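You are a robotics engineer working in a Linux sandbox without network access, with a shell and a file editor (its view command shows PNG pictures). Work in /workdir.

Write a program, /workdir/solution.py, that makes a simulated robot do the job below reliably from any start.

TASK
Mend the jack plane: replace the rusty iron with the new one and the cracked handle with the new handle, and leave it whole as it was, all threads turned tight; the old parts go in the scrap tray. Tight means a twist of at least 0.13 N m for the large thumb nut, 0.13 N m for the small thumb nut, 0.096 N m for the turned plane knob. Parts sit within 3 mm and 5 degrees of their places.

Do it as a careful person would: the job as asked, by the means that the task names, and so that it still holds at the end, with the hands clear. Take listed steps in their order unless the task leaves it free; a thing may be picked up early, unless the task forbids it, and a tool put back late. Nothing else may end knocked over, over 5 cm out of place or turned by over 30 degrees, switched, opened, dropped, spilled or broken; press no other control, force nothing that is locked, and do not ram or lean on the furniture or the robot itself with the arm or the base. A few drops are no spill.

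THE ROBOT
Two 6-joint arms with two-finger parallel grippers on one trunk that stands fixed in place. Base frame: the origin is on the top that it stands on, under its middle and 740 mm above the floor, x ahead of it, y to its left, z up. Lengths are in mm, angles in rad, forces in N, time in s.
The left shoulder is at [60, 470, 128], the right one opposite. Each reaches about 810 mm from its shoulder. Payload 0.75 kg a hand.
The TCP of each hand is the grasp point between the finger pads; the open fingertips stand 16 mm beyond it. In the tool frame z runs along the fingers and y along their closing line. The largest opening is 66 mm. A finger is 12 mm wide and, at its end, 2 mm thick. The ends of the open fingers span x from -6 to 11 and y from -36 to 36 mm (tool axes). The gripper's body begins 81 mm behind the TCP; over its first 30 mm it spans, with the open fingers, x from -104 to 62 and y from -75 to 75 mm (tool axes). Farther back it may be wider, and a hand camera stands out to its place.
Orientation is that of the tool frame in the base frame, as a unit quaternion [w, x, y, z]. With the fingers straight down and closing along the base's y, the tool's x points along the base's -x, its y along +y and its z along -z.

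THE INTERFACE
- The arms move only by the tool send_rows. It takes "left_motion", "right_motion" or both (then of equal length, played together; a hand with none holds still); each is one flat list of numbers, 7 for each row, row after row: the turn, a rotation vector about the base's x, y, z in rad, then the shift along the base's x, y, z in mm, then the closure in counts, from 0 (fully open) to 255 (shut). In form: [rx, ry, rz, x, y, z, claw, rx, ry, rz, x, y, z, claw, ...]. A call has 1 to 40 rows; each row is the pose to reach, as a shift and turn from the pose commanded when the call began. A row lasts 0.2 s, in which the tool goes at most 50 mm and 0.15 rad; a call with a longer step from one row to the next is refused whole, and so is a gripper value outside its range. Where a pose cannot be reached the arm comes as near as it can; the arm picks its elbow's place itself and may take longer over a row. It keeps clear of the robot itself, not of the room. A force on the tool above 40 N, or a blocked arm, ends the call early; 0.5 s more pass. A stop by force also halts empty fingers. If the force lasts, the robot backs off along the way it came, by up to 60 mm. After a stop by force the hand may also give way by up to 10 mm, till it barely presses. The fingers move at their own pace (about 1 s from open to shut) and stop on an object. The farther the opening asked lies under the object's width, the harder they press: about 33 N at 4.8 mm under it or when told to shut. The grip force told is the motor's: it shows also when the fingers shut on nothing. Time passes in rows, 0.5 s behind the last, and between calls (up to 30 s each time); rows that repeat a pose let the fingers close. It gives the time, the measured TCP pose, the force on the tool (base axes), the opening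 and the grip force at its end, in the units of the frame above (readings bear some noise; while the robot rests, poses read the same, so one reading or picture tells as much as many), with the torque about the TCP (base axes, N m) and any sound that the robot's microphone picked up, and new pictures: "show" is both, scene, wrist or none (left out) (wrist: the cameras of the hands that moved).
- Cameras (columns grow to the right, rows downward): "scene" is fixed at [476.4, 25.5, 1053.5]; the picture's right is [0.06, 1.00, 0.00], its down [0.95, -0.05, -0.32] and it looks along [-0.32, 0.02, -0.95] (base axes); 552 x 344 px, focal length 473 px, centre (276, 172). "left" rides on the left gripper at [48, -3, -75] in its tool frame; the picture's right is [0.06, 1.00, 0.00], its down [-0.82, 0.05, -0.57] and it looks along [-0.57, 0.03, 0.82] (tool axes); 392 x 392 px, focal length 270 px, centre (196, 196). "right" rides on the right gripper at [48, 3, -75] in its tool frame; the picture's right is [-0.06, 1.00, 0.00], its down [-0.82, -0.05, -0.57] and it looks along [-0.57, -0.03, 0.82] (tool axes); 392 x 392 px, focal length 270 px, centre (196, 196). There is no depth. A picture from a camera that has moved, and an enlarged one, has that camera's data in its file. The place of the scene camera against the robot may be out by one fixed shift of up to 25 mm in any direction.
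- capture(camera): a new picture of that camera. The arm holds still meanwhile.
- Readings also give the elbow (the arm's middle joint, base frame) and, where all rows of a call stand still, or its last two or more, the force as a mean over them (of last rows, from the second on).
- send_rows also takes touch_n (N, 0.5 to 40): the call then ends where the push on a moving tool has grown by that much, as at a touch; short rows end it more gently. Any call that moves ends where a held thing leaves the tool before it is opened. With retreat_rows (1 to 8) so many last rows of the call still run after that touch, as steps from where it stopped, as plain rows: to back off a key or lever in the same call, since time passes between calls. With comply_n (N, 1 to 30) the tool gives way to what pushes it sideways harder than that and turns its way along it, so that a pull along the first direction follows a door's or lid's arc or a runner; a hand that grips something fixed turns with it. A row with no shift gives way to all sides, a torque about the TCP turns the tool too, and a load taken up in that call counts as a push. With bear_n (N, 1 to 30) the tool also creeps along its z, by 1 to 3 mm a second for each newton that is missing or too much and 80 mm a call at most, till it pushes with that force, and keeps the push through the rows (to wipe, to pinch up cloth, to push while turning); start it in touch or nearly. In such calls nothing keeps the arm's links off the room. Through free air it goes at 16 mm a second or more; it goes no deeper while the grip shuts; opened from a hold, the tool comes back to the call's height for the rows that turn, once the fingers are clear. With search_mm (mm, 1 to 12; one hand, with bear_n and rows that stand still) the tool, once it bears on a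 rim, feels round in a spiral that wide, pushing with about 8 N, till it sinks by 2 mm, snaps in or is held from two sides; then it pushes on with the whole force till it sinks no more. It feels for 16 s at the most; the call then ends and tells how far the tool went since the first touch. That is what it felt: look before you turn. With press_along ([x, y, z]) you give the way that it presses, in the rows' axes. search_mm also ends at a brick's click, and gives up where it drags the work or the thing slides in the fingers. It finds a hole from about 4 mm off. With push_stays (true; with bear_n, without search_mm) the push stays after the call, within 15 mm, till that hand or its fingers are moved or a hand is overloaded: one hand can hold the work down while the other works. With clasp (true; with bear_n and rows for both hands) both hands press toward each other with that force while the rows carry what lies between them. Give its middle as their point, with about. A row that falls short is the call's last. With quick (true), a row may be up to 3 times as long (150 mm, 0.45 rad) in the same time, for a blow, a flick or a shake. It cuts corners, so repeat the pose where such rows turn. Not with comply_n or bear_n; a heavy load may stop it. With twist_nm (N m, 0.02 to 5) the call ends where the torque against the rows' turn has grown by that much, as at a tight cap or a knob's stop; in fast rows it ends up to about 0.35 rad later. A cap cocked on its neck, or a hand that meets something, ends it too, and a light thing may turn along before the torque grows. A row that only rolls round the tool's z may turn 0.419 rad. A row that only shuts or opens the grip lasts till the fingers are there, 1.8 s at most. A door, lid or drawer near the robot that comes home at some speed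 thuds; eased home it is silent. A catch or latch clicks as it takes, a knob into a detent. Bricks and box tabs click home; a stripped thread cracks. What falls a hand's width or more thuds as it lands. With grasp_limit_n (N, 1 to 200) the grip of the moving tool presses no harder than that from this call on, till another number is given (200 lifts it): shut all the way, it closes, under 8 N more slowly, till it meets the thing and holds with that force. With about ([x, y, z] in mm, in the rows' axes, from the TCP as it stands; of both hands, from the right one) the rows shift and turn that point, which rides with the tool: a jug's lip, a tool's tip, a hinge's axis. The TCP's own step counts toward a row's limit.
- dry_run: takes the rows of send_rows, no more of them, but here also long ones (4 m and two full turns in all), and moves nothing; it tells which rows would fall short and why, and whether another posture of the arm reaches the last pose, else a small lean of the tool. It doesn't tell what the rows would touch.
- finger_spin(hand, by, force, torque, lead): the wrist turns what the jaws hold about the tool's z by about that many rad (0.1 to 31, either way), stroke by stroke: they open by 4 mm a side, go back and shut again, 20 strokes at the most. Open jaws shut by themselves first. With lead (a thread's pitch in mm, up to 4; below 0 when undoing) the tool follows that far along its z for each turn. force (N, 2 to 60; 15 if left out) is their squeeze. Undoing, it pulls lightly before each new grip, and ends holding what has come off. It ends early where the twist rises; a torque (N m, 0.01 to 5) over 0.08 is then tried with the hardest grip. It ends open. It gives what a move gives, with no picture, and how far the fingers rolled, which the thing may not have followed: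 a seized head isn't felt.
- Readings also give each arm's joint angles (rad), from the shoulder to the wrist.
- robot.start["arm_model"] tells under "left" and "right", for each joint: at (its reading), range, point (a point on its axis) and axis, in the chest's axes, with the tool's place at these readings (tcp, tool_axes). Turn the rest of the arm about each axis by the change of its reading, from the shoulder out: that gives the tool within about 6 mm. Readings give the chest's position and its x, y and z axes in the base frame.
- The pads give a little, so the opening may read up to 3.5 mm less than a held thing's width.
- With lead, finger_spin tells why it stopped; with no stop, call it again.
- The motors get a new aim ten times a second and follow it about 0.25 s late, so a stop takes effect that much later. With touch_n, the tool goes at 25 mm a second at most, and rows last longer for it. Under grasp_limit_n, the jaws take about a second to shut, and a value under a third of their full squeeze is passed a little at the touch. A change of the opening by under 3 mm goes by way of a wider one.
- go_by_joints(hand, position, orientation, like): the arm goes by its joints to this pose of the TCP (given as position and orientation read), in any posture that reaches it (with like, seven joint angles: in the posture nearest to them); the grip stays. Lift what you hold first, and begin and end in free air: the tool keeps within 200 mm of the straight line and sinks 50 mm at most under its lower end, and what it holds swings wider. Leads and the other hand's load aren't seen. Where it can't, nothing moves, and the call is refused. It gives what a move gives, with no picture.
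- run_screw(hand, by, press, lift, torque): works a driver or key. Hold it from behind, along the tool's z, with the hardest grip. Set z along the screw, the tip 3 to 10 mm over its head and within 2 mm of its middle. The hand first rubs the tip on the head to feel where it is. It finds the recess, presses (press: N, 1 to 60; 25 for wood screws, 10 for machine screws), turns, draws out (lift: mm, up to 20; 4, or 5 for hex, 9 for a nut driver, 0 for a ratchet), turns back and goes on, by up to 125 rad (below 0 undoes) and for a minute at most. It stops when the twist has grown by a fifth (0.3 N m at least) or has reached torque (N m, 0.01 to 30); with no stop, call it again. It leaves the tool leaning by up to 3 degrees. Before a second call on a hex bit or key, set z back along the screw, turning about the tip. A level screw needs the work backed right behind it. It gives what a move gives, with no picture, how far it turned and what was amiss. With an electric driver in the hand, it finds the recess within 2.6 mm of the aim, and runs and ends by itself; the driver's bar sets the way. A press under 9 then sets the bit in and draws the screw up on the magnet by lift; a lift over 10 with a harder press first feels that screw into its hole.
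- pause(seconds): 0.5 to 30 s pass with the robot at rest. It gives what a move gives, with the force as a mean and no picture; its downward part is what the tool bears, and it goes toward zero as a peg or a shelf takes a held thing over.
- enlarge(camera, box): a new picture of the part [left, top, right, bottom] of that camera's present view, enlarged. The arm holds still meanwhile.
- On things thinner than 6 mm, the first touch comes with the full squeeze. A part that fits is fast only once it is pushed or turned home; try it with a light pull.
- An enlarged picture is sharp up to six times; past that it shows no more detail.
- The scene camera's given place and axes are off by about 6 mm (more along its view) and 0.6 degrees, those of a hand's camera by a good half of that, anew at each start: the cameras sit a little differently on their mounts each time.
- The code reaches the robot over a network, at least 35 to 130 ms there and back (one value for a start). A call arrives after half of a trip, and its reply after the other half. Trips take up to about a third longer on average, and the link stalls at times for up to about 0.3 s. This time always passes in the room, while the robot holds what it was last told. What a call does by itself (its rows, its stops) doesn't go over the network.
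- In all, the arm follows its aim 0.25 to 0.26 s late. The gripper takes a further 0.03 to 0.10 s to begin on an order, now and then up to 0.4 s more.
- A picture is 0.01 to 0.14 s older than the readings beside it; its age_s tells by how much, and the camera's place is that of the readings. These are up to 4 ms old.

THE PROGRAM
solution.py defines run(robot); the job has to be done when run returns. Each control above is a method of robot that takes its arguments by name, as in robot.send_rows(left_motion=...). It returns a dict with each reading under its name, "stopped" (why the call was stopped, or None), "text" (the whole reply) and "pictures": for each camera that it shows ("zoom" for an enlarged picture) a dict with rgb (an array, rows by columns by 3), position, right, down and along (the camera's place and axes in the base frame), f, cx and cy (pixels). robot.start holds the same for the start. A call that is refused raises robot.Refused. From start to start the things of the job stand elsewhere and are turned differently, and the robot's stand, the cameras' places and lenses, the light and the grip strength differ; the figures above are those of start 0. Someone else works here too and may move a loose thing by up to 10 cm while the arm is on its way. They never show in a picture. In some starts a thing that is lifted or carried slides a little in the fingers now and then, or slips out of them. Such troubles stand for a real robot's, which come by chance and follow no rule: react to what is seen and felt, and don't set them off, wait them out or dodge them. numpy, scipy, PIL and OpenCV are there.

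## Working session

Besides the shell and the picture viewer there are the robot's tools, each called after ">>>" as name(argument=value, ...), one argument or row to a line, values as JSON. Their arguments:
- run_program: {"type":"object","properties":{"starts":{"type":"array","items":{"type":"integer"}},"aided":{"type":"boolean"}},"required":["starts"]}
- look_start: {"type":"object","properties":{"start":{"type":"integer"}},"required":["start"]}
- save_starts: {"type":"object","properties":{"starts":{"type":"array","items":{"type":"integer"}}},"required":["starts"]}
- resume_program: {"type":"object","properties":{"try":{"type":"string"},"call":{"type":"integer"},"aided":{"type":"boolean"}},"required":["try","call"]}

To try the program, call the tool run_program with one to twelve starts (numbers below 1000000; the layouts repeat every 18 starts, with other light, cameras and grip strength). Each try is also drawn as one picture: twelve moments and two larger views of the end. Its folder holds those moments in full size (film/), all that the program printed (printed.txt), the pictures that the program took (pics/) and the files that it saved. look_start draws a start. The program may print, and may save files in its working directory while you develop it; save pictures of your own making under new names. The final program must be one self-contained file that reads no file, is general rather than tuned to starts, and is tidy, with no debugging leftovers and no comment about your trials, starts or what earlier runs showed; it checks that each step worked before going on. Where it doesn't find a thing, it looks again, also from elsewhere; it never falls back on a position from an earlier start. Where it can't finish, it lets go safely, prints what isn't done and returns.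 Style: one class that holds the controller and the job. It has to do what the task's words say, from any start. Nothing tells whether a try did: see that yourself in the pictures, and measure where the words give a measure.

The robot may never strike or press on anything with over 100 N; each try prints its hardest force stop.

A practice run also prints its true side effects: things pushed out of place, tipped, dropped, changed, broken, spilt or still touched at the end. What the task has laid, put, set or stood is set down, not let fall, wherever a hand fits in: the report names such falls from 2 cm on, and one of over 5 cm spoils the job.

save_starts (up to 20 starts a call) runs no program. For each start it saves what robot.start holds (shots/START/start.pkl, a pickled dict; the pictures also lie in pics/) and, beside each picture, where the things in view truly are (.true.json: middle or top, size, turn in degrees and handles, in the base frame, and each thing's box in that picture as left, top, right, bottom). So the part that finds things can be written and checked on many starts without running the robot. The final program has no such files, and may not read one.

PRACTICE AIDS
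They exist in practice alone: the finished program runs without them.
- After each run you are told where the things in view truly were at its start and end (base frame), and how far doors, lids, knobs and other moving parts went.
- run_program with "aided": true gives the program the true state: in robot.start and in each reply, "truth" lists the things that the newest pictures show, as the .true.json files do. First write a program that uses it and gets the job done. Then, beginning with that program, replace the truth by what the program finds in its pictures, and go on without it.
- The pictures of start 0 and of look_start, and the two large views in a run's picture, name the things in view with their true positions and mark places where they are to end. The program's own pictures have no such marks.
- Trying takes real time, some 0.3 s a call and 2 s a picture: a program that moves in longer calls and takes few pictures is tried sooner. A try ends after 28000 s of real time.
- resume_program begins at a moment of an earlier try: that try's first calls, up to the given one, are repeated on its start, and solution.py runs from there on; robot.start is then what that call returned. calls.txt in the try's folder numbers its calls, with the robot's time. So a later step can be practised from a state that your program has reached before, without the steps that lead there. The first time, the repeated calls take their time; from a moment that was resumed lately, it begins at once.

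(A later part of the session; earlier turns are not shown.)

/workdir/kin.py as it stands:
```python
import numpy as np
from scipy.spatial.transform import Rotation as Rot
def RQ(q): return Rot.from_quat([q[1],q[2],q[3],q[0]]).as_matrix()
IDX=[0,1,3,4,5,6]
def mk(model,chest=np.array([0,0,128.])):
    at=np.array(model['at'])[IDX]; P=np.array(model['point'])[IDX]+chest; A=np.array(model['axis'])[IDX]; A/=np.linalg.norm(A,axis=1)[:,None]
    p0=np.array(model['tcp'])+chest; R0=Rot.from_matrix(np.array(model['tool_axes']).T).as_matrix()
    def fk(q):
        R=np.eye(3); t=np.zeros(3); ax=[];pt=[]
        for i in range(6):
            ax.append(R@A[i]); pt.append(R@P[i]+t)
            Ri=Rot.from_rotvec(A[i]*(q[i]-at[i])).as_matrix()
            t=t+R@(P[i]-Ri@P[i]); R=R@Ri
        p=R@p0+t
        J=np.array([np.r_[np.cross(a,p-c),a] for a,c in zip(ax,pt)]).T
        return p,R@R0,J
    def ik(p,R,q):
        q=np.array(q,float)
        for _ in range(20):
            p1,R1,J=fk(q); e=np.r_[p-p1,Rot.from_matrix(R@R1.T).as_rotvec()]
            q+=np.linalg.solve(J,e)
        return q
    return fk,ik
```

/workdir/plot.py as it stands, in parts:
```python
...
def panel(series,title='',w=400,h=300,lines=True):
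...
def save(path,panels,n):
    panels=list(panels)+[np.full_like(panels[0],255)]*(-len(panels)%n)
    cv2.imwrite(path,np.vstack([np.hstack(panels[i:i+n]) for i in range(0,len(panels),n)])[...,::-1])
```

View /workdir/pics/m.png

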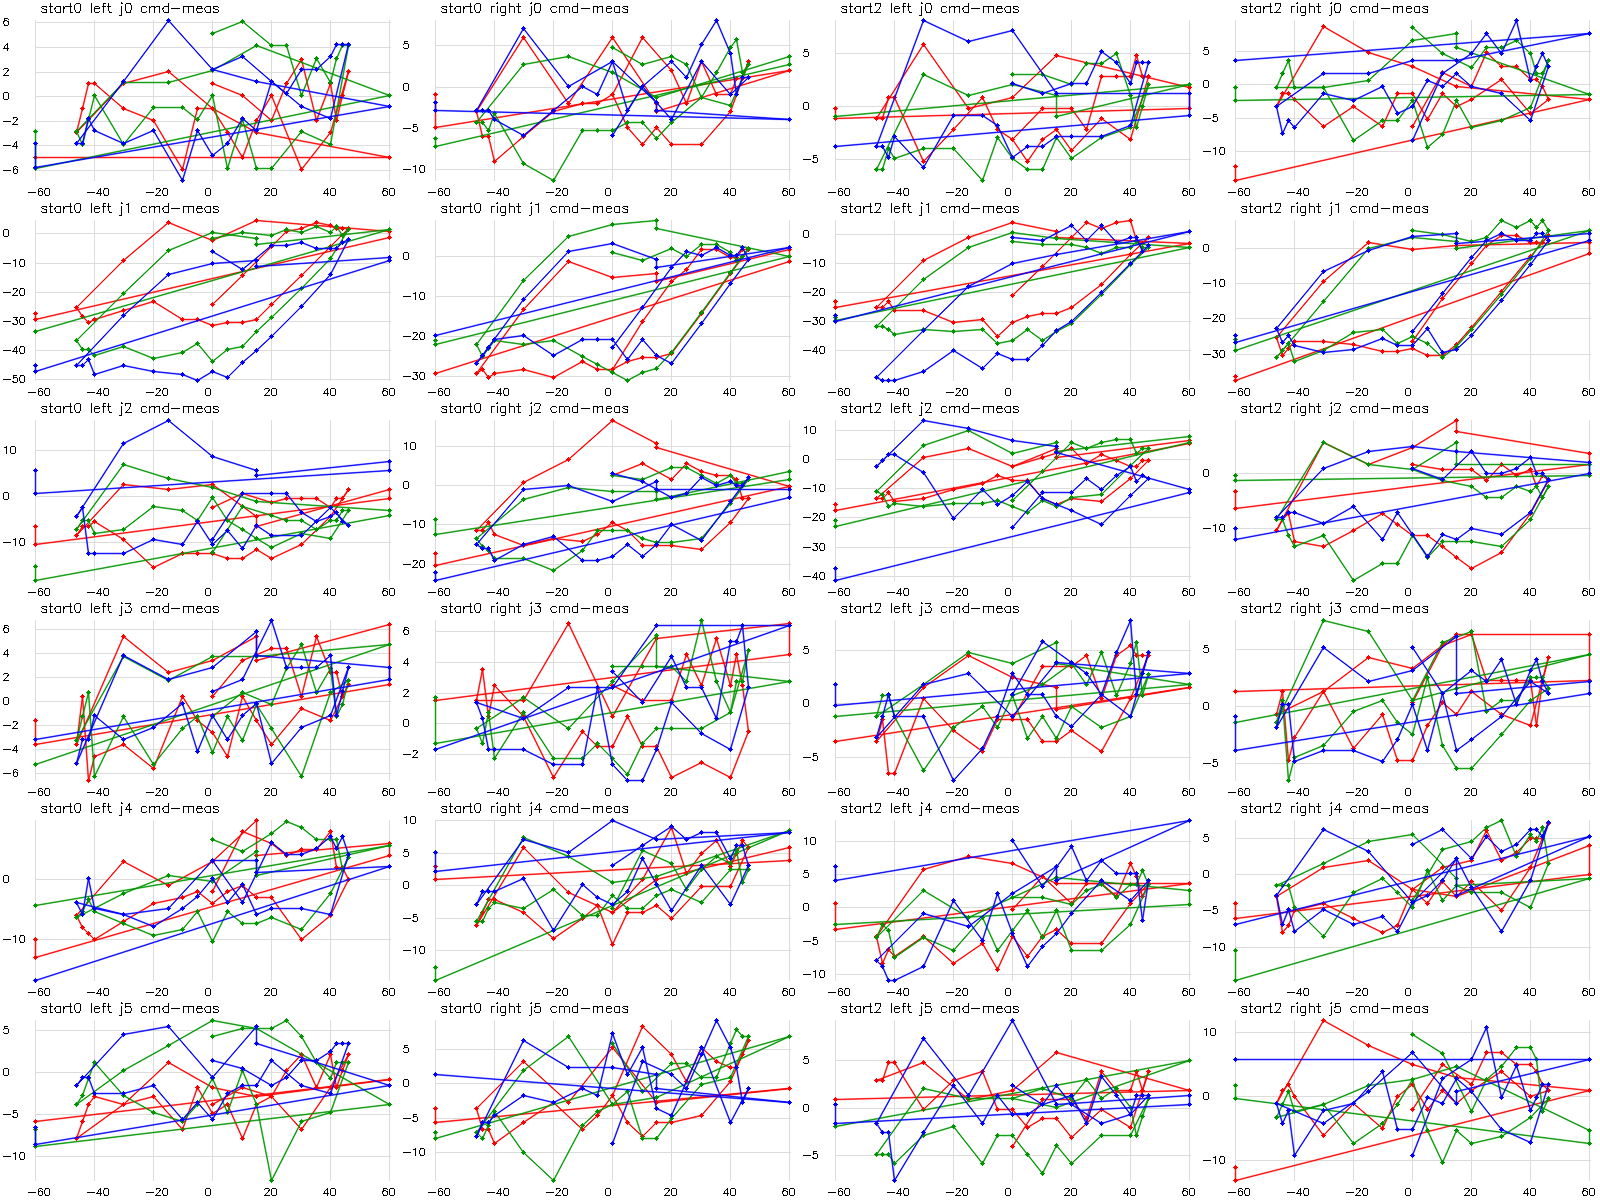

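```bash
cd /workdir
cat > /tmp/a.py <<'E'
import json, numpy as np
from scipy.optimize import linprog
for n in ['turned plane knob','large thumb nut','small thumb nut','lever cap','rusty iron','cracked handle']:
    o=[]
    for i in range(18):
        d={o['name']:o for o in json.load(open(f'shots/{i}/pics/000_scene.true.json'))['things']}
        a=np.radians(d['jack plane']['yaw']); v=np.array(d[n]['centre'])-d['jack plane']['centre']
        o.append([v[0]*np.cos(a)+v[1]*np.sin(a),-v[0]*np.sin(a)+v[1]*np.cos(a)])
    print(n,np.mean(o,0).round(2),np.std(o,0).round(2))
o=[]
for i in range(18):
    d={o['name']:o for o in json.load(open(f'shots/{i}/pics/000_scene.true.json'))['things']}
    a=np.radians(d['iron rest']['yaw']); v=np.array(d['new iron']['centre'])-d['iron rest']['centre']
    o.append([v[0]*np.cos(a)+v[1]*np.sin(a),-v[0]*np.sin(a)+v[1]*np.cos(a)])
print(np.round(o,1).tolist())
E
python3 /tmp/a.py
cat kin.py > solution.py; cat >> solution.py <<'E'
import pickle
def T(yaw,pitch=0,roll=0):
    return Rot.from_euler('ZYX',[yaw,pitch,roll],degrees=True).as_matrix()@np.diag([-1.,1,-1])
def run(robot):
    tr={t['name']:t for t in robot.start['truth']}
    def view(h,target,yaw,elev,dist,zoom=1):
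        R=T(yaw,-(55-elev))
        al=R@np.array([-0.57,0,0.82]); cam=np.array(target)-al*dist
        p=cam-R@np.array([48,0,-75.]); q=Rot.from_matrix(R).as_quat()
        try: r=robot.go_by_joints(hand=h,position=[float(x) for x in p],orientation=[q[3],q[0],q[1],q[2]])
        except robot.Refused as e: print('refused',p,yaw,elev,e); return
        print(p.round(),yaw,elev,r['stopped'])
        robot.capture(camera=h)
        robot.enlarge(camera=h,box=[98,0,294,196])
    def P(x,y,z):
        a=np.radians(tr['jack plane']['yaw']); c=tr['jack plane']['centre']
        return [c[0]+x*np.cos(a)-y*np.sin(a),c[1]+x*np.sin(a)+y*np.cos(a),z]
    view('left',P(0,0,0),-67,70,400)
    view('right',P(-40,0,-40),150,15,330)
E
cat > /tmp/b.py <<'E'
import pickle,glob,numpy as np
E
```

```text
turned plane knob [-120.1    -0.19] [0.33 0.88]
large thumb nut [-16.18   0.05] [0.31 0.47]
small thumb nut [97.8  0. ] [0.39 0.73]
lever cap [-22.61  -0.07] [0.39 0.45]
rusty iron [-16.79  -0.02] [0.46 0.45]
cracked handle [97.8  0. ] [0.39 0.73]
[[-0.2, -30.1], [-0.0, -30.0], [0.1, -30.4], [0.4, -29.6], [-0.2, -30.1], [-0.8, -30.4], [-0.2, -30.1], [-0.9, -30.0], [-0.2, -30.1], [0.1, -29.4], [0.2, -30.6], [-0.1, -29.4], [0.2, -30.1], [0.1, -29.3], [1.0, -29.5], [0.5, -30.0], [0.7, -30.4], [0.2, -30.0]]
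```

>>> save_starts(
  starts=[36,38,39,40,41,42,43,44,45,46,47,48,49,50,52,53,54,55,56,57],
)

```text
shots/36: start.pkl, pics/000_scene.true.json, pics/000_right.true.json, pics/000_left.true.json
shots/38: start.pkl, pics/000_scene.true.json, pics/000_right.true.json, pics/000_left.true.json
shots/39: start.pkl, pics/000_scene.true.json, pics/000_right.true.json, pics/000_left.true.json
shots/40: start.pkl, pics/000_scene.true.json, pics/000_right.true.json, pics/000_left.true.json
shots/41: start.pkl, pics/000_scene.true.json, pics/000_right.true.json, pics/000_left.true.json
shots/42: start.pkl, pics/000_scene.true.json, pics/000_right.true.json, pics/000_left.true.json
shots/43: start.pkl, pics/000_scene.true.json, pics/000_right.true.json, pics/000_left.true.json
shots/44: start.pkl, pics/000_scene.true.json, pics/000_right.true.json, pics/000_left.true.json
shots/45: start.pkl, pics/000_scene.true.json, pics/000_right.true.json, pics/000_left.true.json
shots/46: start.pkl, pics/000_scene.true.json, pics/000_right.true.json, pics/000_left.true.json
shots/47: start.pkl, pics/000_scene.true.json, pics/000_right.true.json, pics/000_left.true.json
shots/48: start.pkl, pics/000_scene.true.json, pics/000_right.true.json, pics/000_left.true.json
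shots/49: start.pkl, pics/000_scene.true.json, pics/000_right.true.json, pics/000_left.true.json
shots/50: start.pkl, pics/000_scene.true.json, pics/000_right.true.json, pics/000_left.true.json
shots/52: start.pkl, pics/000_scene.true.json, pics/000_right.true.json, pics/000_left.true.json
shots/53: start.pkl, pics/000_scene.true.json, pics/000_right.true.json, pics/000_left.true.json
shots/54: start.pkl, pics/000_scene.true.json, pics/000_right.true.json, pics/000_left.true.json
shots/55: start.pkl, pics/000_scene.true.json, pics/000_right.true.json, pics/000_left.true.json
shots/56: start.pkl, pics/000_scene.true.json, pics/000_right.true.json, pics/000_left.true.json
shots/57: start.pkl, pics/000_scene.true.json, pics/000_right.true.json, pics/000_left.true.json
```

>>> save_starts(
  starts=[58,59,60,61,62,63,64,65,66,67,68,69,70,71,72,73,74,75,76,77],
)

```text
shots/58: start.pkl, pics/000_scene.true.json, pics/000_right.true.json, pics/000_left.true.json
shots/59: start.pkl, pics/000_scene.true.json, pics/000_right.true.json, pics/000_left.true.json
shots/60: start.pkl, pics/000_scene.true.json, pics/000_right.true.json, pics/000_left.true.json
shots/61: start.pkl, pics/000_scene.true.json, pics/000_right.true.json, pics/000_left.true.json
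shots/62: start.pkl, pics/000_scene.true.json, pics/000_right.true.json, pics/000_left.true.json
shots/63: start.pkl, pics/000_scene.true.json, pics/000_right.true.json, pics/000_left.true.json
shots/64: start.pkl, pics/000_scene.true.json, pics/000_right.true.json, pics/000_left.true.json
shots/65: start.pkl, pics/000_scene.true.json, pics/000_right.true.json, pics/000_left.true.json
shots/66: start.pkl, pics/000_scene.true.json, pics/000_right.true.json, pics/000_left.true.json
shots/67: start.pkl, pics/000_scene.true.json, pics/000_right.true.json, pics/000_left.true.json
shots/68: start.pkl, pics/000_scene.true.json, pics/000_right.true.json, pics/000_left.true.json
shots/69: start.pkl, pics/000_scene.true.json, pics/000_right.true.json, pics/000_left.true.json
shots/70: start.pkl, pics/000_scene.true.json, pics/000_right.true.json, pics/000_left.true.json
shots/71: start.pkl, pics/000_scene.true.json, pics/000_right.true.json, pics/000_left.true.json
shots/72: start.pkl, pics/000_scene.true.json, pics/000_right.true.json, pics/000_left.true.json
shots/73: start.pkl, pics/000_scene.true.json, pics/000_right.true.json, pics/000_left.true.json
shots/74: start.pkl, pics/000_scene.true.json, pics/000_right.true.json, pics/000_left.true.json
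shots/75: start.pkl, pics/000_scene.true.json, pics/000_right.true.json, pics/000_left.true.json
shots/76: start.pkl, pics/000_scene.true.json, pics/000_right.true.json, pics/000_left.true.json
shots/77: start.pkl, pics/000_scene.true.json, pics/000_right.true.json, pics/000_left.true.json
```

```bash
cd /workdir; cat > /tmp/a.py <<'E'
import json, numpy as np
for i in range(78):
    c=json.load(open(f'shots/{i}/pics/000_scene.json')); p=np.array(c['position'])
    d={o['name']:o for o in json.load(open(f'shots/{i}/pics/000_scene.true.json'))['things']}
    if 'jack plane' not in d: print(i,'no plane',p); continue
    v=p-d['jack plane']['centre']; el=np.degrees(np.arcsin(v[2]/np.linalg.norm(v)))
    if el<62 or len(d)<11: print(i,p,c['f'],'el',round(el),'az',round(np.degrees(np.arctan2(v[1],v[0]))-d['jack plane']['yaw']),'d',round(np.linalg.norm(v)),{'jack plane','new iron','new handle','scrap tray','lever cap'}-set(d))
E
python3 /tmp/a.py
```

```text
6 [470.8 776.7 322. ] 414.6 el 18 az -38 d 858 set()
8 [1051.4  998.8 1033.8] 472.6 el 36 az -55 d 1662 set()
12 [565.5 530.6 834.5] 472.6 el 48 az -32 d 1055 set()
18 [953.3 868.7 572.3] 472.6 el 24 az -65 d 1297 set()
19 [ 572.7  592.7 1151.3] 472.6 el 57 az -47 d 1305 set()
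22 [519.8 420.3 926.1] 388.4 el 60 az -30 d 1005 set()
36 [907.8 718.4 867.1] 472.6 el 38 az -68 d 1327 set()
53 [558.2 678.3 567.5] 472.6 el 34 az -18 d 920 set()
61 [-273.8 -644.1  623.2] 434.5 el 38 az -28 d 926 set()
70 [694.5 680.1 472. ] 472.6 el 26 az -43 d 945 set()
74 [596.7 623.2 602.9] 472.6 el 37 az -57 d 919 set()
```

```bash
cd /workdir; cat > dev.py <<'E'
import json, numpy as np, cv2, glob, pickle
from scipy.spatial.transform import Rotation as Rot
np.set_printoptions(suppress=True,linewidth=200,precision=2)
def load(png):
    c=json.load(open(png[:-4]+'.json'))
    for k in ('position','right','down','along'): c[k]=np.array(c[k],float)
    c['rgb']=cv2.imread(png)[...,::-1].copy(); return c
def truth(i):
    return {o['name']:o for o in json.load(open(f'/workdir/shots/{i%18}/pics/000_scene.true.json'))['things']}
def pose_of(o,z=0):
    T=np.eye(4); T[:3,:3]=Rot.from_euler('z',o['yaw'],degrees=True).as_matrix(); T[:3,3]=[*o['centre'][:2],z]; return T
def camT(c):
    T=np.eye(4); T[:3,:3]=Rot.from_matrix(np.array([c['right'],c['down'],c['along']]).T).as_matrix(); T[:3,3]=c['position']; return T
def proj(c,M,P):
    Q=np.asarray(P,float)@M[:3,:3].T+M[:3,3]
    return np.stack([c['cx']+c['f']*Q[...,0]/Q[...,2]-.5,c['cy']+c['f']*Q[...,1]/Q[...,2]-.5],-1)
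def rectify(c,M,axis,val,ar,br,s=6,grid=10):
    a=np.arange(ar[0],ar[1],1/s); b=np.arange(br[1],br[0],-1/s); A,B=np.meshgrid(a,b); V=np.full_like(A,val)
    P=np.stack({'y':(A,V,B),'z':(A,B,V),'x':(V,A,B)}[axis],-1); uv=proj(c,M,P).astype(np.float32)
    im=cv2.remap(c['rgb'],uv[...,0],uv[...,1],cv2.INTER_CUBIC)
    for x in range(int(np.ceil(ar[0]/grid))*grid,ar[1],grid):
        for y in range(int(np.ceil(br[0]/grid))*grid,br[1],grid):
            cv2.drawMarker(im,(int((x-ar[0])*s),int((br[1]-y)*s)),(0,255,255),cv2.MARKER_CROSS,5)
        cv2.putText(im,str(x),(int((x-ar[0])*s)-8,10),0,.35,(255,255,0))
    for y in range(int(np.ceil(br[0]/grid))*grid,br[1],grid): cv2.putText(im,str(y),(0,int((br[1]-y)*s)+4),0,.35,(255,255,0))
    return im
def sheet(path,ims,n):
    w=max(i.shape[1] for i in ims); rows=[]
    for k in range(0,len(ims),n):
        r=ims[k:k+n]; h=max(i.shape[0] for i in r); row=np.zeros((h,w*n,3),np.uint8)
        for j,i in enumerate(r): row[:i.shape[0],j*w:j*w+i.shape[1]]=i
        rows.append(row)
    cv2.imwrite(path,np.vstack(rows)[...,::-1])
E
cat > /tmp/a.py <<'E'
import sys; sys.path.insert(0,'/workdir')
from dev import *
from scipy.optimize import least_squares
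cs=[load(f) for f in sorted(glob.glob('runs/004_start18/pics/*zoom.png'))]
Tp=pose_of(truth(18)['jack plane']); M0=np.linalg.inv(camT(cs[0]))@Tp
# picked points: (picture, model point, pixel)
pts=[(2,(-16.2,0,57),(1419-1104,770-688)),(5,(97.8,0,114),(1408-1104,1046-1032)),(5,(150,-28,0),(1487-1104,1321-1032)),(5,(150,28,0),(1525-1104,1276-1032)),(2,(-150,-28,0),(1148-1104,844-688))]
def Mx(x):
    D=np.eye(4); D[:3,:3]=Rot.from_rotvec(x[:3]*.01).as_matrix(); D[:3,3]=x[3:]*6; return D@M0
r=least_squares(lambda x:np.r_[np.concatenate([proj(cs[k],Mx(x),P)-uv for k,P,uv in pts]),x*.7],np.zeros(6)); print(r.fun,r.x); M=Mx(r.x)
a=rectify(cs[2],M,'y',-28,(-160,60),(-5,45),7)
b=rectify(cs[5],M,'y',-28,(-40,160),(-5,30),7)
c=rectify(cs[2],M,'y',-22,(-70,60),(0,65),7)
d=rectify(cs[5],M,'y',-12,(40,145),(0,120),6)
e=rectify(cs[4],M,'y',0,(-150,-90),(0,70),7)
sheet('pics/m.png',[a,b,np.hstack([c,e[:c.shape[0]]]),d],1)
E
python3 /tmp/a.py
```

```text
[ 1.01 -2.4   0.64 -0.55 -2.63  2.82  1.16 -1.83 -0.19  1.98  0.64 -0.05  0.19  1.39 -0.67  1.8 ] [ 0.91 -0.07  0.26  1.99 -0.96  2.57]
```

View /workdir/pics/m.png

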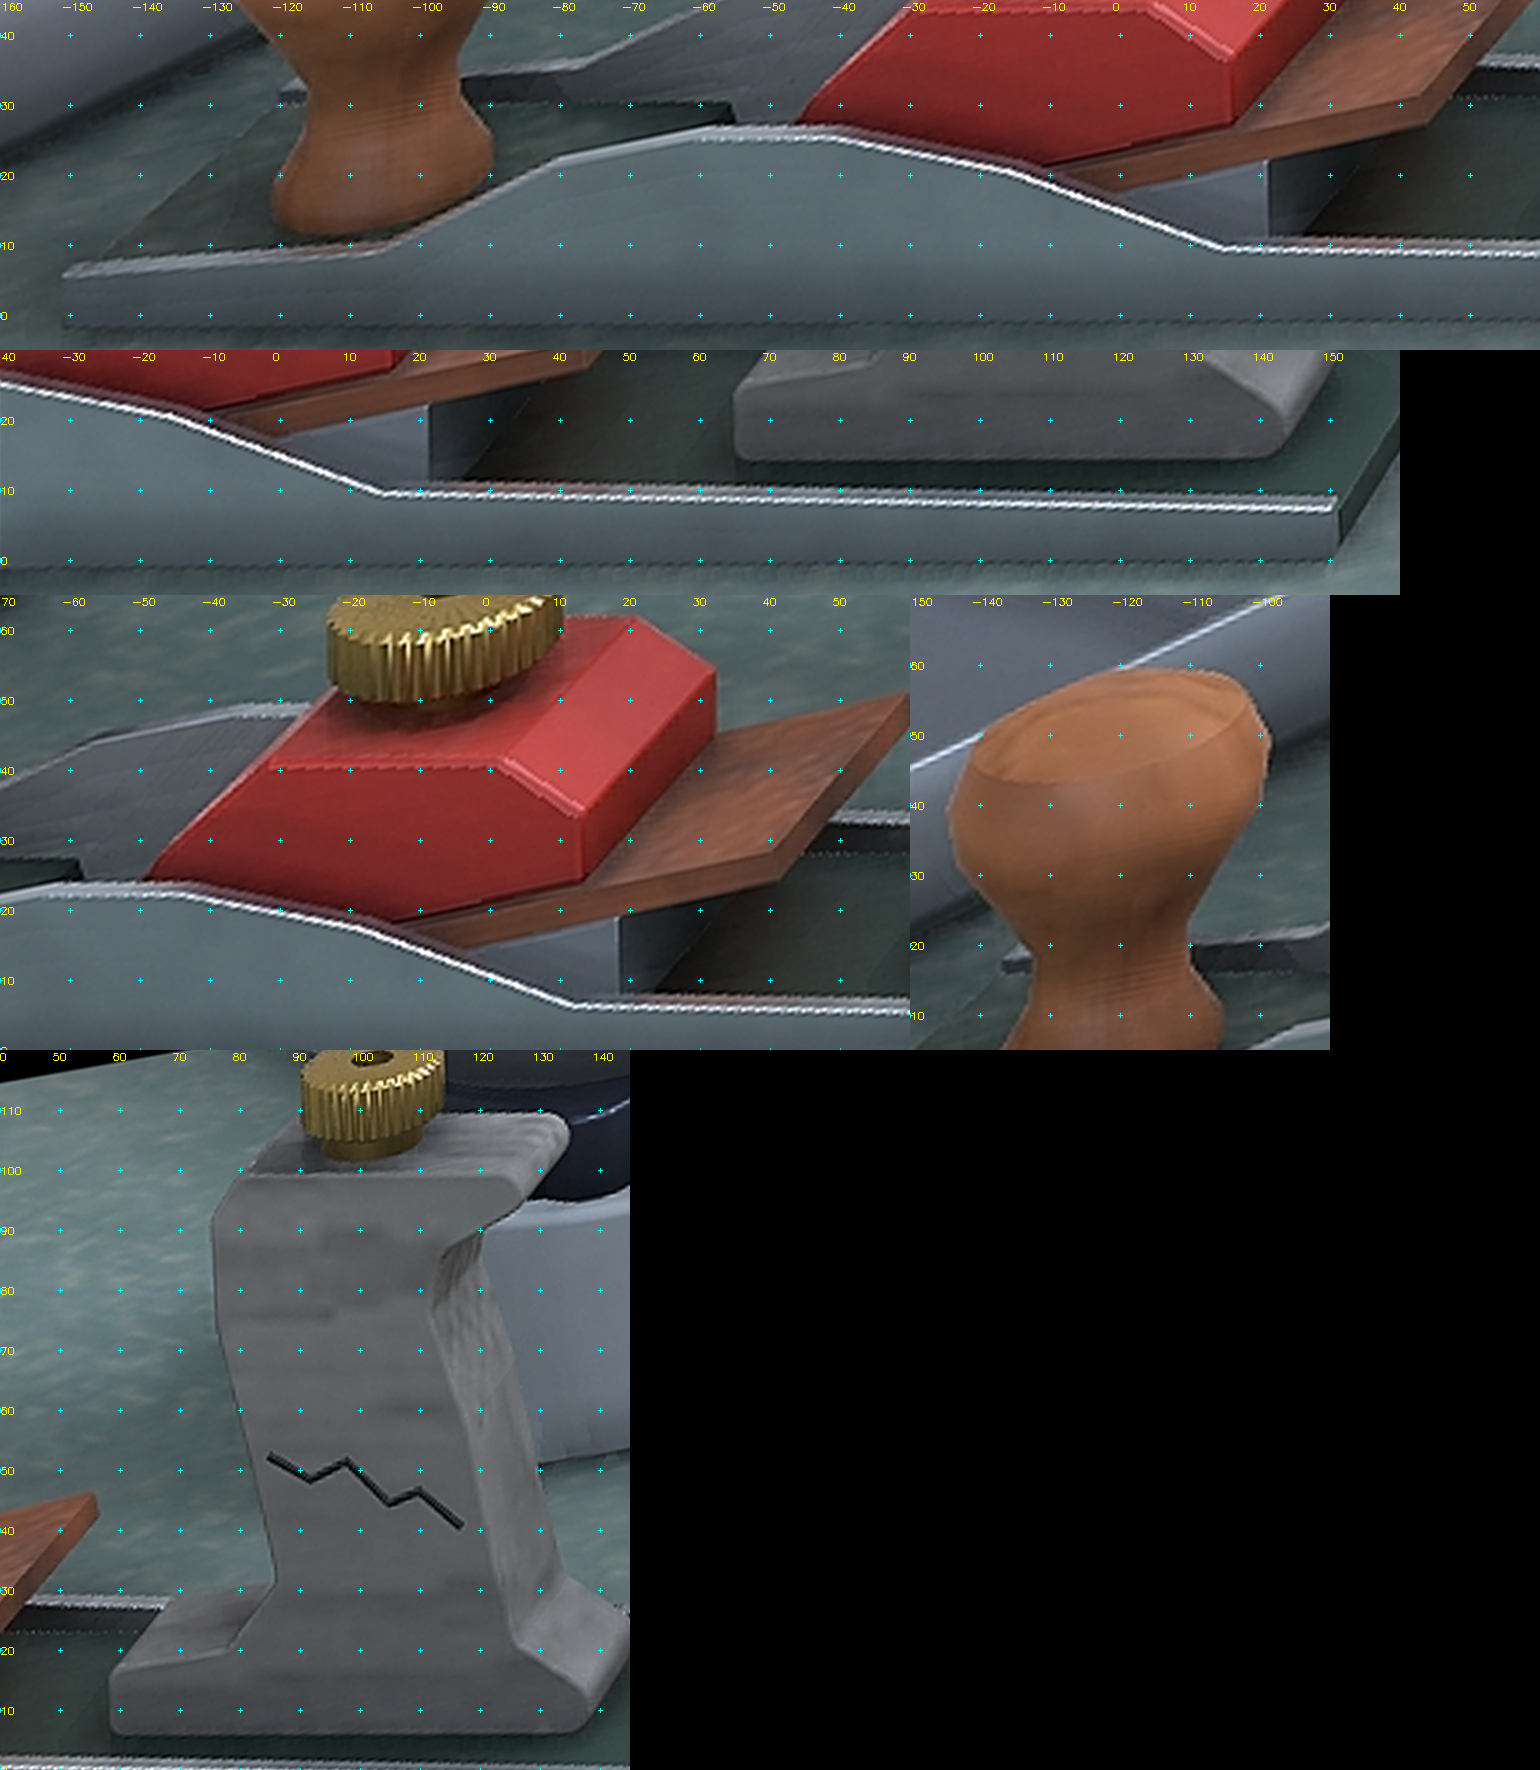

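```bash
cd /workdir; mkdir -p src; cat > src/a_geom.py <<'E'
# --------------------------------------------------------------------------- poses
def pose(shift=(0, 0, 0), yaw=0.0, pitch=0.0, roll=0.0):
    """A 4 x 4 pose from a shift (mm) and turns about z, y and x (degrees)."""
    out = np.eye(4)
    out[:3, :3] = Rotation.from_euler("ZYX", [yaw, pitch, roll], degrees=True).as_matrix()
    out[:3, 3] = shift
    return out


def nudge(step):
    """The pose for a rotation vector followed by a shift (six numbers)."""
    out = np.eye(4)
    out[:3, :3] = Rotation.from_rotvec(step[:3]).as_matrix()
    out[:3, 3] = step[3:]
    return out


def turn_of(matrix):
    return Rotation.from_matrix(matrix[:3, :3]).as_rotvec()


def step_of(matrix):
    return np.r_[turn_of(matrix), matrix[:3, 3]]


def moved(matrix, points):
    return np.asarray(points, float) @ matrix[:3, :3].T + matrix[:3, 3]


def unit(vectors):
    vectors = np.asarray(vectors, float)
    return vectors / (norm(vectors, axis=-1, keepdims=True) + 1e-12)


def heading(matrix):
    return np.degrees(np.arctan2(matrix[1, 0], matrix[0, 0]))


# --------------------------------------------------------------------------- meshes
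def loft(rings, tone, crease=32.0):
    """A solid through rings of equally many points: its edges, their faces' normals, its triangles."""
    rings = np.asarray(rings, float)
    ahead = np.roll(rings, -1, axis=1)
    sides = unit(np.cross(ahead[1:] - rings[:-1], rings[1:] - ahead[:-1]))
    ends = unit(np.cross(rings, ahead).sum(axis=1))
    count = rings.shape[1]
    faces = np.concatenate([np.tile(-ends[0], (1, count, 1)), sides, np.tile(ends[-1], (1, count, 1))])
    if ends[0] @ (rings[-1].mean(axis=0) - rings[0].mean(axis=0)) < 0:
        faces = -faces
    triangles = [np.stack([rings[:-1], ahead[:-1], ahead[1:]], axis=2).reshape(-1, 3, 3),
                 np.stack([rings[:-1], ahead[1:], rings[1:]], axis=2).reshape(-1, 3, 3)]
    facing = [faces[1:-1].reshape(-1, 3)] * 2
    for ring, face in ((rings[0], faces[0, 0]), (rings[-1], faces[-1, 0])):
        flat = np.delete(ring, np.argmax(abs(face)), axis=1).astype(np.float32)
        inner = [t for t in Delaunay(flat, qhull_options="QJ").simplices
                 if cv2.pointPolygonTest(flat, tuple(map(float, flat[t].mean(axis=0))), False) > 0]
        triangles.append(ring[np.array(inner)])
        facing.append(np.tile(face, (len(inner), 1)))

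    def both(round_it, along_it):
        return np.concatenate([round_it.reshape(-1, 3), along_it.reshape(-1, 3)])

    one, two = both(faces[:-1], np.roll(faces[1:-1], 1, axis=1)), both(faces[1:], faces[1:-1])
    return {"a": both(rings, rings[:-1]), "b": both(ahead, rings[1:]), "one": one, "two": two,
            "sharp": (one * two).sum(axis=1) < np.cos(np.radians(crease)), "tone": np.full(len(one), tone),
            "triangles": np.concatenate(triangles), "facing": np.concatenate(facing),
            "paint": np.full(sum(map(len, triangles)), tone)}


def prism(profile, left, right, tone, fillet=0.0):
    """An (x, z) profile drawn out along y, its edges rounded by the fillet."""
    profile = np.asarray(profile, float)
    if not fillet:
        return loft([np.insert(profile, 1, y, axis=1) for y in (left, right)], tone)
    before, after = unit(profile - np.roll(profile, 1, axis=0)), unit(np.roll(profile, -1, axis=0) - profile)
    profile = np.stack([profile - fillet * before, profile + fillet * (after - before) / 4,
                        profile + fillet * after], axis=1).reshape(-1, 2)
    inward = unit(np.roll(profile, -1, axis=0) - np.roll(profile, 1, axis=0)) @ [[0, 1], [-1, 0]]
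    inward *= np.sign(cv2.contourArea(profile.astype(np.float32), True))
    steps = ((0.8, left), (0.25, left + 0.3 * fillet), (0, left + fillet),
             (0, right - fillet), (0.25, right - 0.3 * fillet), (0.8, right))
    return loft([np.insert(profile + inset * fillet * inward, 1, y, axis=1) for inset, y in steps], tone, 179)


def block(x, y, z, tone):
    return prism([(x[0], z[0]), (x[1], z[0]), (x[1], z[1]), (x[0], z[1])], y[0], y[1], tone)


def circle(radius, z, count=24):
    angles = np.arange(count) * 2 * np.pi / count
    radius = radius * 2 / (1 + np.cos(np.pi / count))
    return np.stack([radius * np.cos(angles), radius * np.sin(angles), np.full(count, z)], axis=1)


def lathe(profile, tone, count=24, crease=60.0):
    """A (radius, z) profile turned about z."""
    return loft([circle(radius, z, count) for radius, z in profile], tone, crease)


def mark(points, normal, tone):
    """A closed line drawn on a face."""
    points = np.asarray(points, float)
    normals = np.tile(np.asarray(normal, float), (len(points), 1))
    return {"a": points, "b": np.roll(points, -1, axis=0), "one": normals, "two": normals,
            "sharp": np.ones(len(points), bool), "tone": np.full(len(points), tone),
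            "triangles": np.zeros((0, 3, 3)), "facing": np.zeros((0, 3)), "paint": np.zeros(0, int)}


def placed(mesh, matrix):
    out = dict(mesh)
    for key in ("a", "b", "triangles"):
        out[key] = moved(matrix, mesh[key])
    for key in ("one", "two", "facing"):
        out[key] = mesh[key] @ matrix[:3, :3].T
    return out


def joined(*meshes):
    return {key: np.concatenate([mesh[key] for mesh in meshes]) for key in meshes[0]}


# --------------------------------------------------------------------------- pictures
def camera_pose(picture):
    out = np.eye(4)
    axes = np.array([picture["right"], picture["down"], picture["along"]], float).T
    out[:3, :3] = Rotation.from_matrix(axes).as_matrix()
    out[:3, 3] = picture["position"]
    return out


def pixels(picture, points):
    """Columns and rows of points given in the camera's frame."""
    depth = np.maximum(points[..., 2:], 1.0)
    return points[..., :2] / depth * picture["f"] + [picture["cx"] - 0.5, picture["cy"] - 0.5]


def within(picture, places, margin=2):
    rows, columns = picture["rgb"].shape[:2]
    return ((places >= margin) & (places <= [columns - 1 - margin, rows - 1 - margin])).all(axis=-1)


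def sampled(image, places):
    flat = places.reshape(len(places), -1, 2).astype(np.float32)
    values = cv2.remap(image, flat, None, cv2.INTER_LINEAR, borderMode=cv2.BORDER_REPLICATE)
    return values.reshape(places.shape[:-1] + image.shape[2:])


def hidden(points, mesh, slack=0.4):
    """Which points lie behind the mesh; both are given in the camera's frame."""
    corners = mesh["triangles"][(mesh["facing"] * mesh["triangles"][:, 0]).sum(axis=1) < 0]
    corners = corners[abs(np.linalg.det(corners)) > 1e-3]
    if not len(corners) or not len(points):
        return np.zeros(len(points), bool)
    weights = np.linalg.inv(corners).astype(np.float32)
    a, b, c = (points.astype(np.float32) @ weights[:, :, k].T for k in range(3))
    behind = a + b + c > 1 + slack / np.maximum(points[:, 2:], 1)
    return ((a >= 0) & (b >= 0) & (c >= 0) & behind).any(axis=1)


def outline(picture, mesh, view, cover=None, spacing=4.0, most=900):
    """Points on the edges of the mesh that the picture shows, with the edges' numbers and normals in it."""
    seen = placed(mesh, view)
    one, two = (seen["one"] * seen["a"]).sum(axis=1) < 0, (seen["two"] * seen["a"]).sum(axis=1) < 0
    edges = np.flatnonzero((one != two) | (mesh["sharp"] & one))
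    a, b = seen["a"][edges], seen["b"][edges]
    depth = np.maximum((a[:, 2] + b[:, 2]) / 2, 60)
    lengths = norm(np.cross(b - a, unit(a + b)), axis=1) * picture["f"] / depth
    ends = np.cumsum(lengths)
    along = np.arange(spacing / 2, ends[-1], spacing)
    which = np.searchsorted(ends, along)
    share = 1 - (ends[which] - along) / lengths[which]
    points = a[which] + share[:, None] * (b - a)[which]
    keep = np.flatnonzero((points[:, 2] > 20) & within(picture, pixels(picture, points)))
    keep = keep[::1 + len(keep) // (2 * most)]
    keep = keep[~hidden(points[keep], seen if cover is None else joined(seen, cover))]
    which, share, points = which[keep], share[keep], points[keep]
    places = pixels(picture, points)
    normals = unit(pixels(picture, points + 0.1 * unit(b - a)[which]) - places) @ [[0, 1], [-1, 0]]
    outward = pixels(picture, points + 0.1 * unit(seen["one"] + seen["two"])[edges[which]]) - places
    normals *= np.where((normals * outward).sum(axis=1) < 0, -1, 1)[:, None]
    return {"points": points, "places": places, "normals": normals, "edges": edges[which], "share": share,
            "rim": (one != two)[edges[which]]}


def edge_peaks(picture, line, reach):
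    """Colour steps across an outline within so many pixels: their offsets and weights."""
    if "soft" not in picture:
        picture["soft"] = cv2.GaussianBlur(np.sqrt(picture["rgb"].astype(np.float32) * 255), (0, 0), 0.7)
    offsets = np.arange(-np.ceil(reach) - 2, np.ceil(reach) + 3)
    across = line["places"][:, None] + offsets[None, :, None] * line["normals"][:, None]
    aside = (line["normals"] @ [[0, 1], [-1, 0]])[:, None] * 1.5
    colours = sum(sampled(picture["soft"], across + k * aside) for k in (-1, 0, 1)) / 3
    slope = norm(colours[:, 2:] - colours[:, :-2], axis=2) / 2
    low, middle, high = slope[:, :-2], slope[:, 1:-1], slope[:, 2:]
    peak = (middle >= low) & (middle > high) & within(picture, across[:, 2:-2], 1)
    place = offsets[2:-2] + 0.5 * (low - high) / np.minimum(low - 2 * middle + high, -1e-3) * peak
    return place, peak * np.clip((middle - 2.5) / 9, 0, 1) * (0.6 + 0.4 * middle / (middle.max(axis=1)[:, None] + 1e-6))


def edge_slopes(picture, line, view):
    """How far each outline point moves along its normal for a small step of the mesh in its own frame."""
    points, normals = line["points"], line["normals"]
    pull = np.c_[normals, -(normals * points[:, :2]).sum(axis=1) / points[:, 2]] * picture["f"] / points[:, 2:]
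    pull = pull @ view[:3, :3]
    return np.c_[np.cross(moved(inv(view), points), pull), pull]


def fit_edges(pictures, mesh, view, spread, cover=None, reaches=(8, 4, 2), centre=None):
    """Lays the mesh on the edges in pictures taken from one place.

    view is the mesh's pose in the camera's frame, spread the covariance of its step from centre and
    reaches the search widths in pixels of the first picture. Gives the view, the share of outline that
    found an edge and the view's covariance."""
    centre = view if centre is None else centre
    prior, share, stiffness = inv(spread), 0.0, inv(spread)
    for reach in reaches:
        sets = []
        for picture in pictures:
            line = outline(picture, mesh, view, cover)
            zoom = picture["f"] / pictures[0]["f"]
            if len(line["points"]) > 5:
                sets.append((edge_slopes(picture, line, view), *edge_peaks(picture, line, reach * zoom), zoom))
        if not sets:
            return view, 0.0, spread
        start, step = step_of(inv(centre) @ view), np.zeros(6)
        for width in np.geomspace(reach / 2, reach / 4, 6):
            stiffness, push, found = prior.copy(), -prior @ (start + step), []
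            for slopes, offsets, weights, zoom in sets:
                sigma = max(width * zoom, 0.7)
                misses = offsets - (slopes @ step)[:, None]
                likely = weights * np.exp(-0.5 * (misses / sigma) ** 2)
                total = likely.sum(axis=1)
                trust = total / (total + 0.15)
                scale = trust / (EDGE_SLACK * sigma) ** 2
                stiffness += slopes.T @ (slopes * scale[:, None])
                push += slopes.T @ (scale * (likely * misses).sum(axis=1) / (total + 1e-9))
                found.append(total > 0.15)
            step += np.linalg.solve(stiffness, push)
            share = np.concatenate(found).mean()
        view = view @ nudge(step)
    return view, share, inv(stiffness)
E
cat > src/0_head.py <<'E'
"""Mends the jack plane: new iron, new handle, all threads tight, the old parts in the scrap tray."""
import cv2
import numpy as np
from numpy.linalg import inv, norm
from scipy.spatial import Delaunay
from scipy.spatial.transform import Rotation

PLAIN, RED, WOOD, BRASS, GREY, RUST, STEEL, HOLE, MAT, DARK = range(10)
EDGE_SLACK = 2.5


E
cat > shapes.py <<'E'
exec(open('/workdir/src/0_head.py').read()); exec(open('/workdir/src/a_geom.py').read())
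from dev import *
UP=(0,0,1)
PAR=dict(wall=[(-150,7),(-105,10),(-80,22),(-60,26),(-40,26),(-15,21),(15,10),(150,8)],wy=[25,28],sole=6,
 frog=[19,20],stud=-16.2,rod=97.8,knobx=-120,
 knob=[(15,6),(15,9),(10.5,16),(10,20),(12,26),(18,38),(20,44),(18.5,52),(12,56),(5,57)],
 cap=[(-43,-8.8),(29,6.5),(29,16),(18,23.5),(-15,23.5),(-43,-4)],capy=22,
 handle=[(-40,0),(40,0),(39,7),(27,14),(13,70),(15,80),(30,88),(29,94),(-18,94),(-23,86),(-22,68),(-12,25),(-20,14),(-40,10)],hy=12,hf=2.0,hh=4,
 big=[15,4.5,13,13.5,14,3.2,8],small=[11,4.5,13,9.5,14,3.2,7],iron=[-60,-51,60,23.5,4,0.3],ironx=-16.6,ironz=15.6)
def nut(p): return joined(lathe([(p[6],0),(p[6],p[1])],BRASS),lathe([(p[0],p[1]),(p[0],p[2]),(p[3],p[4])],BRASS),mark(circle(p[5],p[4]+.05),UP,HOLE))
def handle(P,tone): return joined(prism(P['handle'],-P['hy'],P['hy'],tone,P['hf']),mark(circle(P['hh'],P['handle'][7][1]+.1),UP,HOLE))
def iron(P,tone):
    a,b,c,y,r,e=P['iron']
    m=prism([(a,-2),(c,-2),(c,2),(b,2),(a,-2+e)],-y,y,tone)
    return joined(m,mark(circle(r,2.05),UP,HOLE),mark([(b,-y,2.02),(b,y,2.02)],UP,PLAIN))
def cap(P): return prism(P['cap'],-P['capy'],P['capy'],RED)
def body(P):
    w=[(-150,0),(150,0)]+[tuple(x) for x in P['wall'][::-1]]; a,b=P['wy']
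    w[0]=(P['wall'][0][0],0); w[1]=(P['wall'][-1][0],0)
    t=np.tan(np.radians(12)); fx,fy=P['frog']; zf=lambda x:P['ironz']-2.04+(x-P['ironx'])*t
    return joined(prism(w,a,b,STEEL),prism(w,-b,-a,STEEL),block((-150,150),(-a,a),(0,P['sole']),PLAIN),
       prism([(-50,6),(fx,6),(fx,zf(fx)),(-50,zf(-50))],-fy,fy,PLAIN),placed(lathe(P['knob'],WOOD,32),pose((P['knobx'],0,0))))
def plane(P):
    return joined(body(P),placed(iron(P,RUST),pose((P['ironx'],0,P['ironz']),0,-12)),placed(cap(P),pose((P['stud'],0,17.8))),
      placed(nut(P['big']),pose((P['stud'],0,43))),placed(handle(P,GREY),pose((P['rod'],0,6))),placed(nut(P['small']),pose((P['rod'],0,100))))
def draw(c,mesh,view,cover=None,s=2,im=None,col=(0,255,255)):
    if im is None: im=cv2.resize(c['rgb'],None,fx=s,fy=s,interpolation=cv2.INTER_CUBIC)
    for u,v in (outline(c,mesh,view,cover,3,3000)['places']+.5)*s-.5: cv2.circle(im,(int(u*16),int(v*16)),12,col,-1,cv2.LINE_AA,4)
    return im
def multistart(cs,mesh,V,S,n=30,cover=None,reaches=(16,8,4,2),seed=0):
    rng=np.random.default_rng(seed); best=None
    for k in range(n):
        v=V@nudge(rng.multivariate_normal(np.zeros(6),S)*(k>0))
        r=fit_edges(cs,mesh,v,S,cover,reaches,V)
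        if best is None or r[1]>best[1]: best=r
    return best
def campri(V,rot,tr):
    # covariance of the mesh's step for a camera unsure by rot (deg) and tr (mm)
    J=np.array([step_of(inv(V)@nudge(np.eye(6)[k]*1e-4)@V)/1e-4 for k in range(6)]).T
    return J@np.diag([np.radians(rot)**2]*3+[tr**2]*3)@J.T
E
cat > /tmp/a.py <<'E'
import sys; sys.path.insert(0,'/workdir')
from shapes import *
import time
m=plane(PAR); ims=[]; out=[]
for d,i,idx in (('003_start0',0,[2,3]),('004_start6',6,[0,2,4,5]),('004_start12',12,[0,2,4,5]),('004_start18',18,[0,2,4,5]),('004_start1',1,[0,2,4,5]),('004_start19',19,[0,2,4,5])):
    fs=sorted(glob.glob(f'runs/{d}/pics/*zoom.png')); cs=[load(f'runs/{d}/pics/000_scene.png')]+[load(fs[k]) for k in idx]
    V=inv(camT(cs[0]))@pose_of(truth(i)['jack plane']); S=campri(V,.6,8)+np.diag([1e-5]*3+[1]*3)
    t=time.time(); v,sh,_=multistart(cs[:1]+cs[1:2],m,V,S,12,reaches=(6,3,1.5)); v,sh,_=fit_edges(cs,m,v,S,None,(1.5,1,.5),V)
    print(d,sh,time.time()-t); out.append(([f'runs/{d}/pics/000_scene.png']+[fs[k] for k in idx],v))
    if i in (0,6,18): ims+=[draw(c,m,v,s=1.5) for c in (cs[1:] if i==0 else [cs[2],cs[4]])]
pickle.dump(out,open('views0.pkl','wb'))
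sheet('pics/m.png',ims,2)
E
python3 /tmp/a.py
```

```text
003_start0 0.8355011476664116 2.2911605834960938
004_start6 0.7188471319581803 1.730184555053711
004_start12 0.8036714374611077 1.8846790790557861
004_start18 0.8255977496483825 2.089676856994629
004_start1 0.804476629361422 2.3537333011627197
004_start19 0.6882267441860465 1.875359058380127
```

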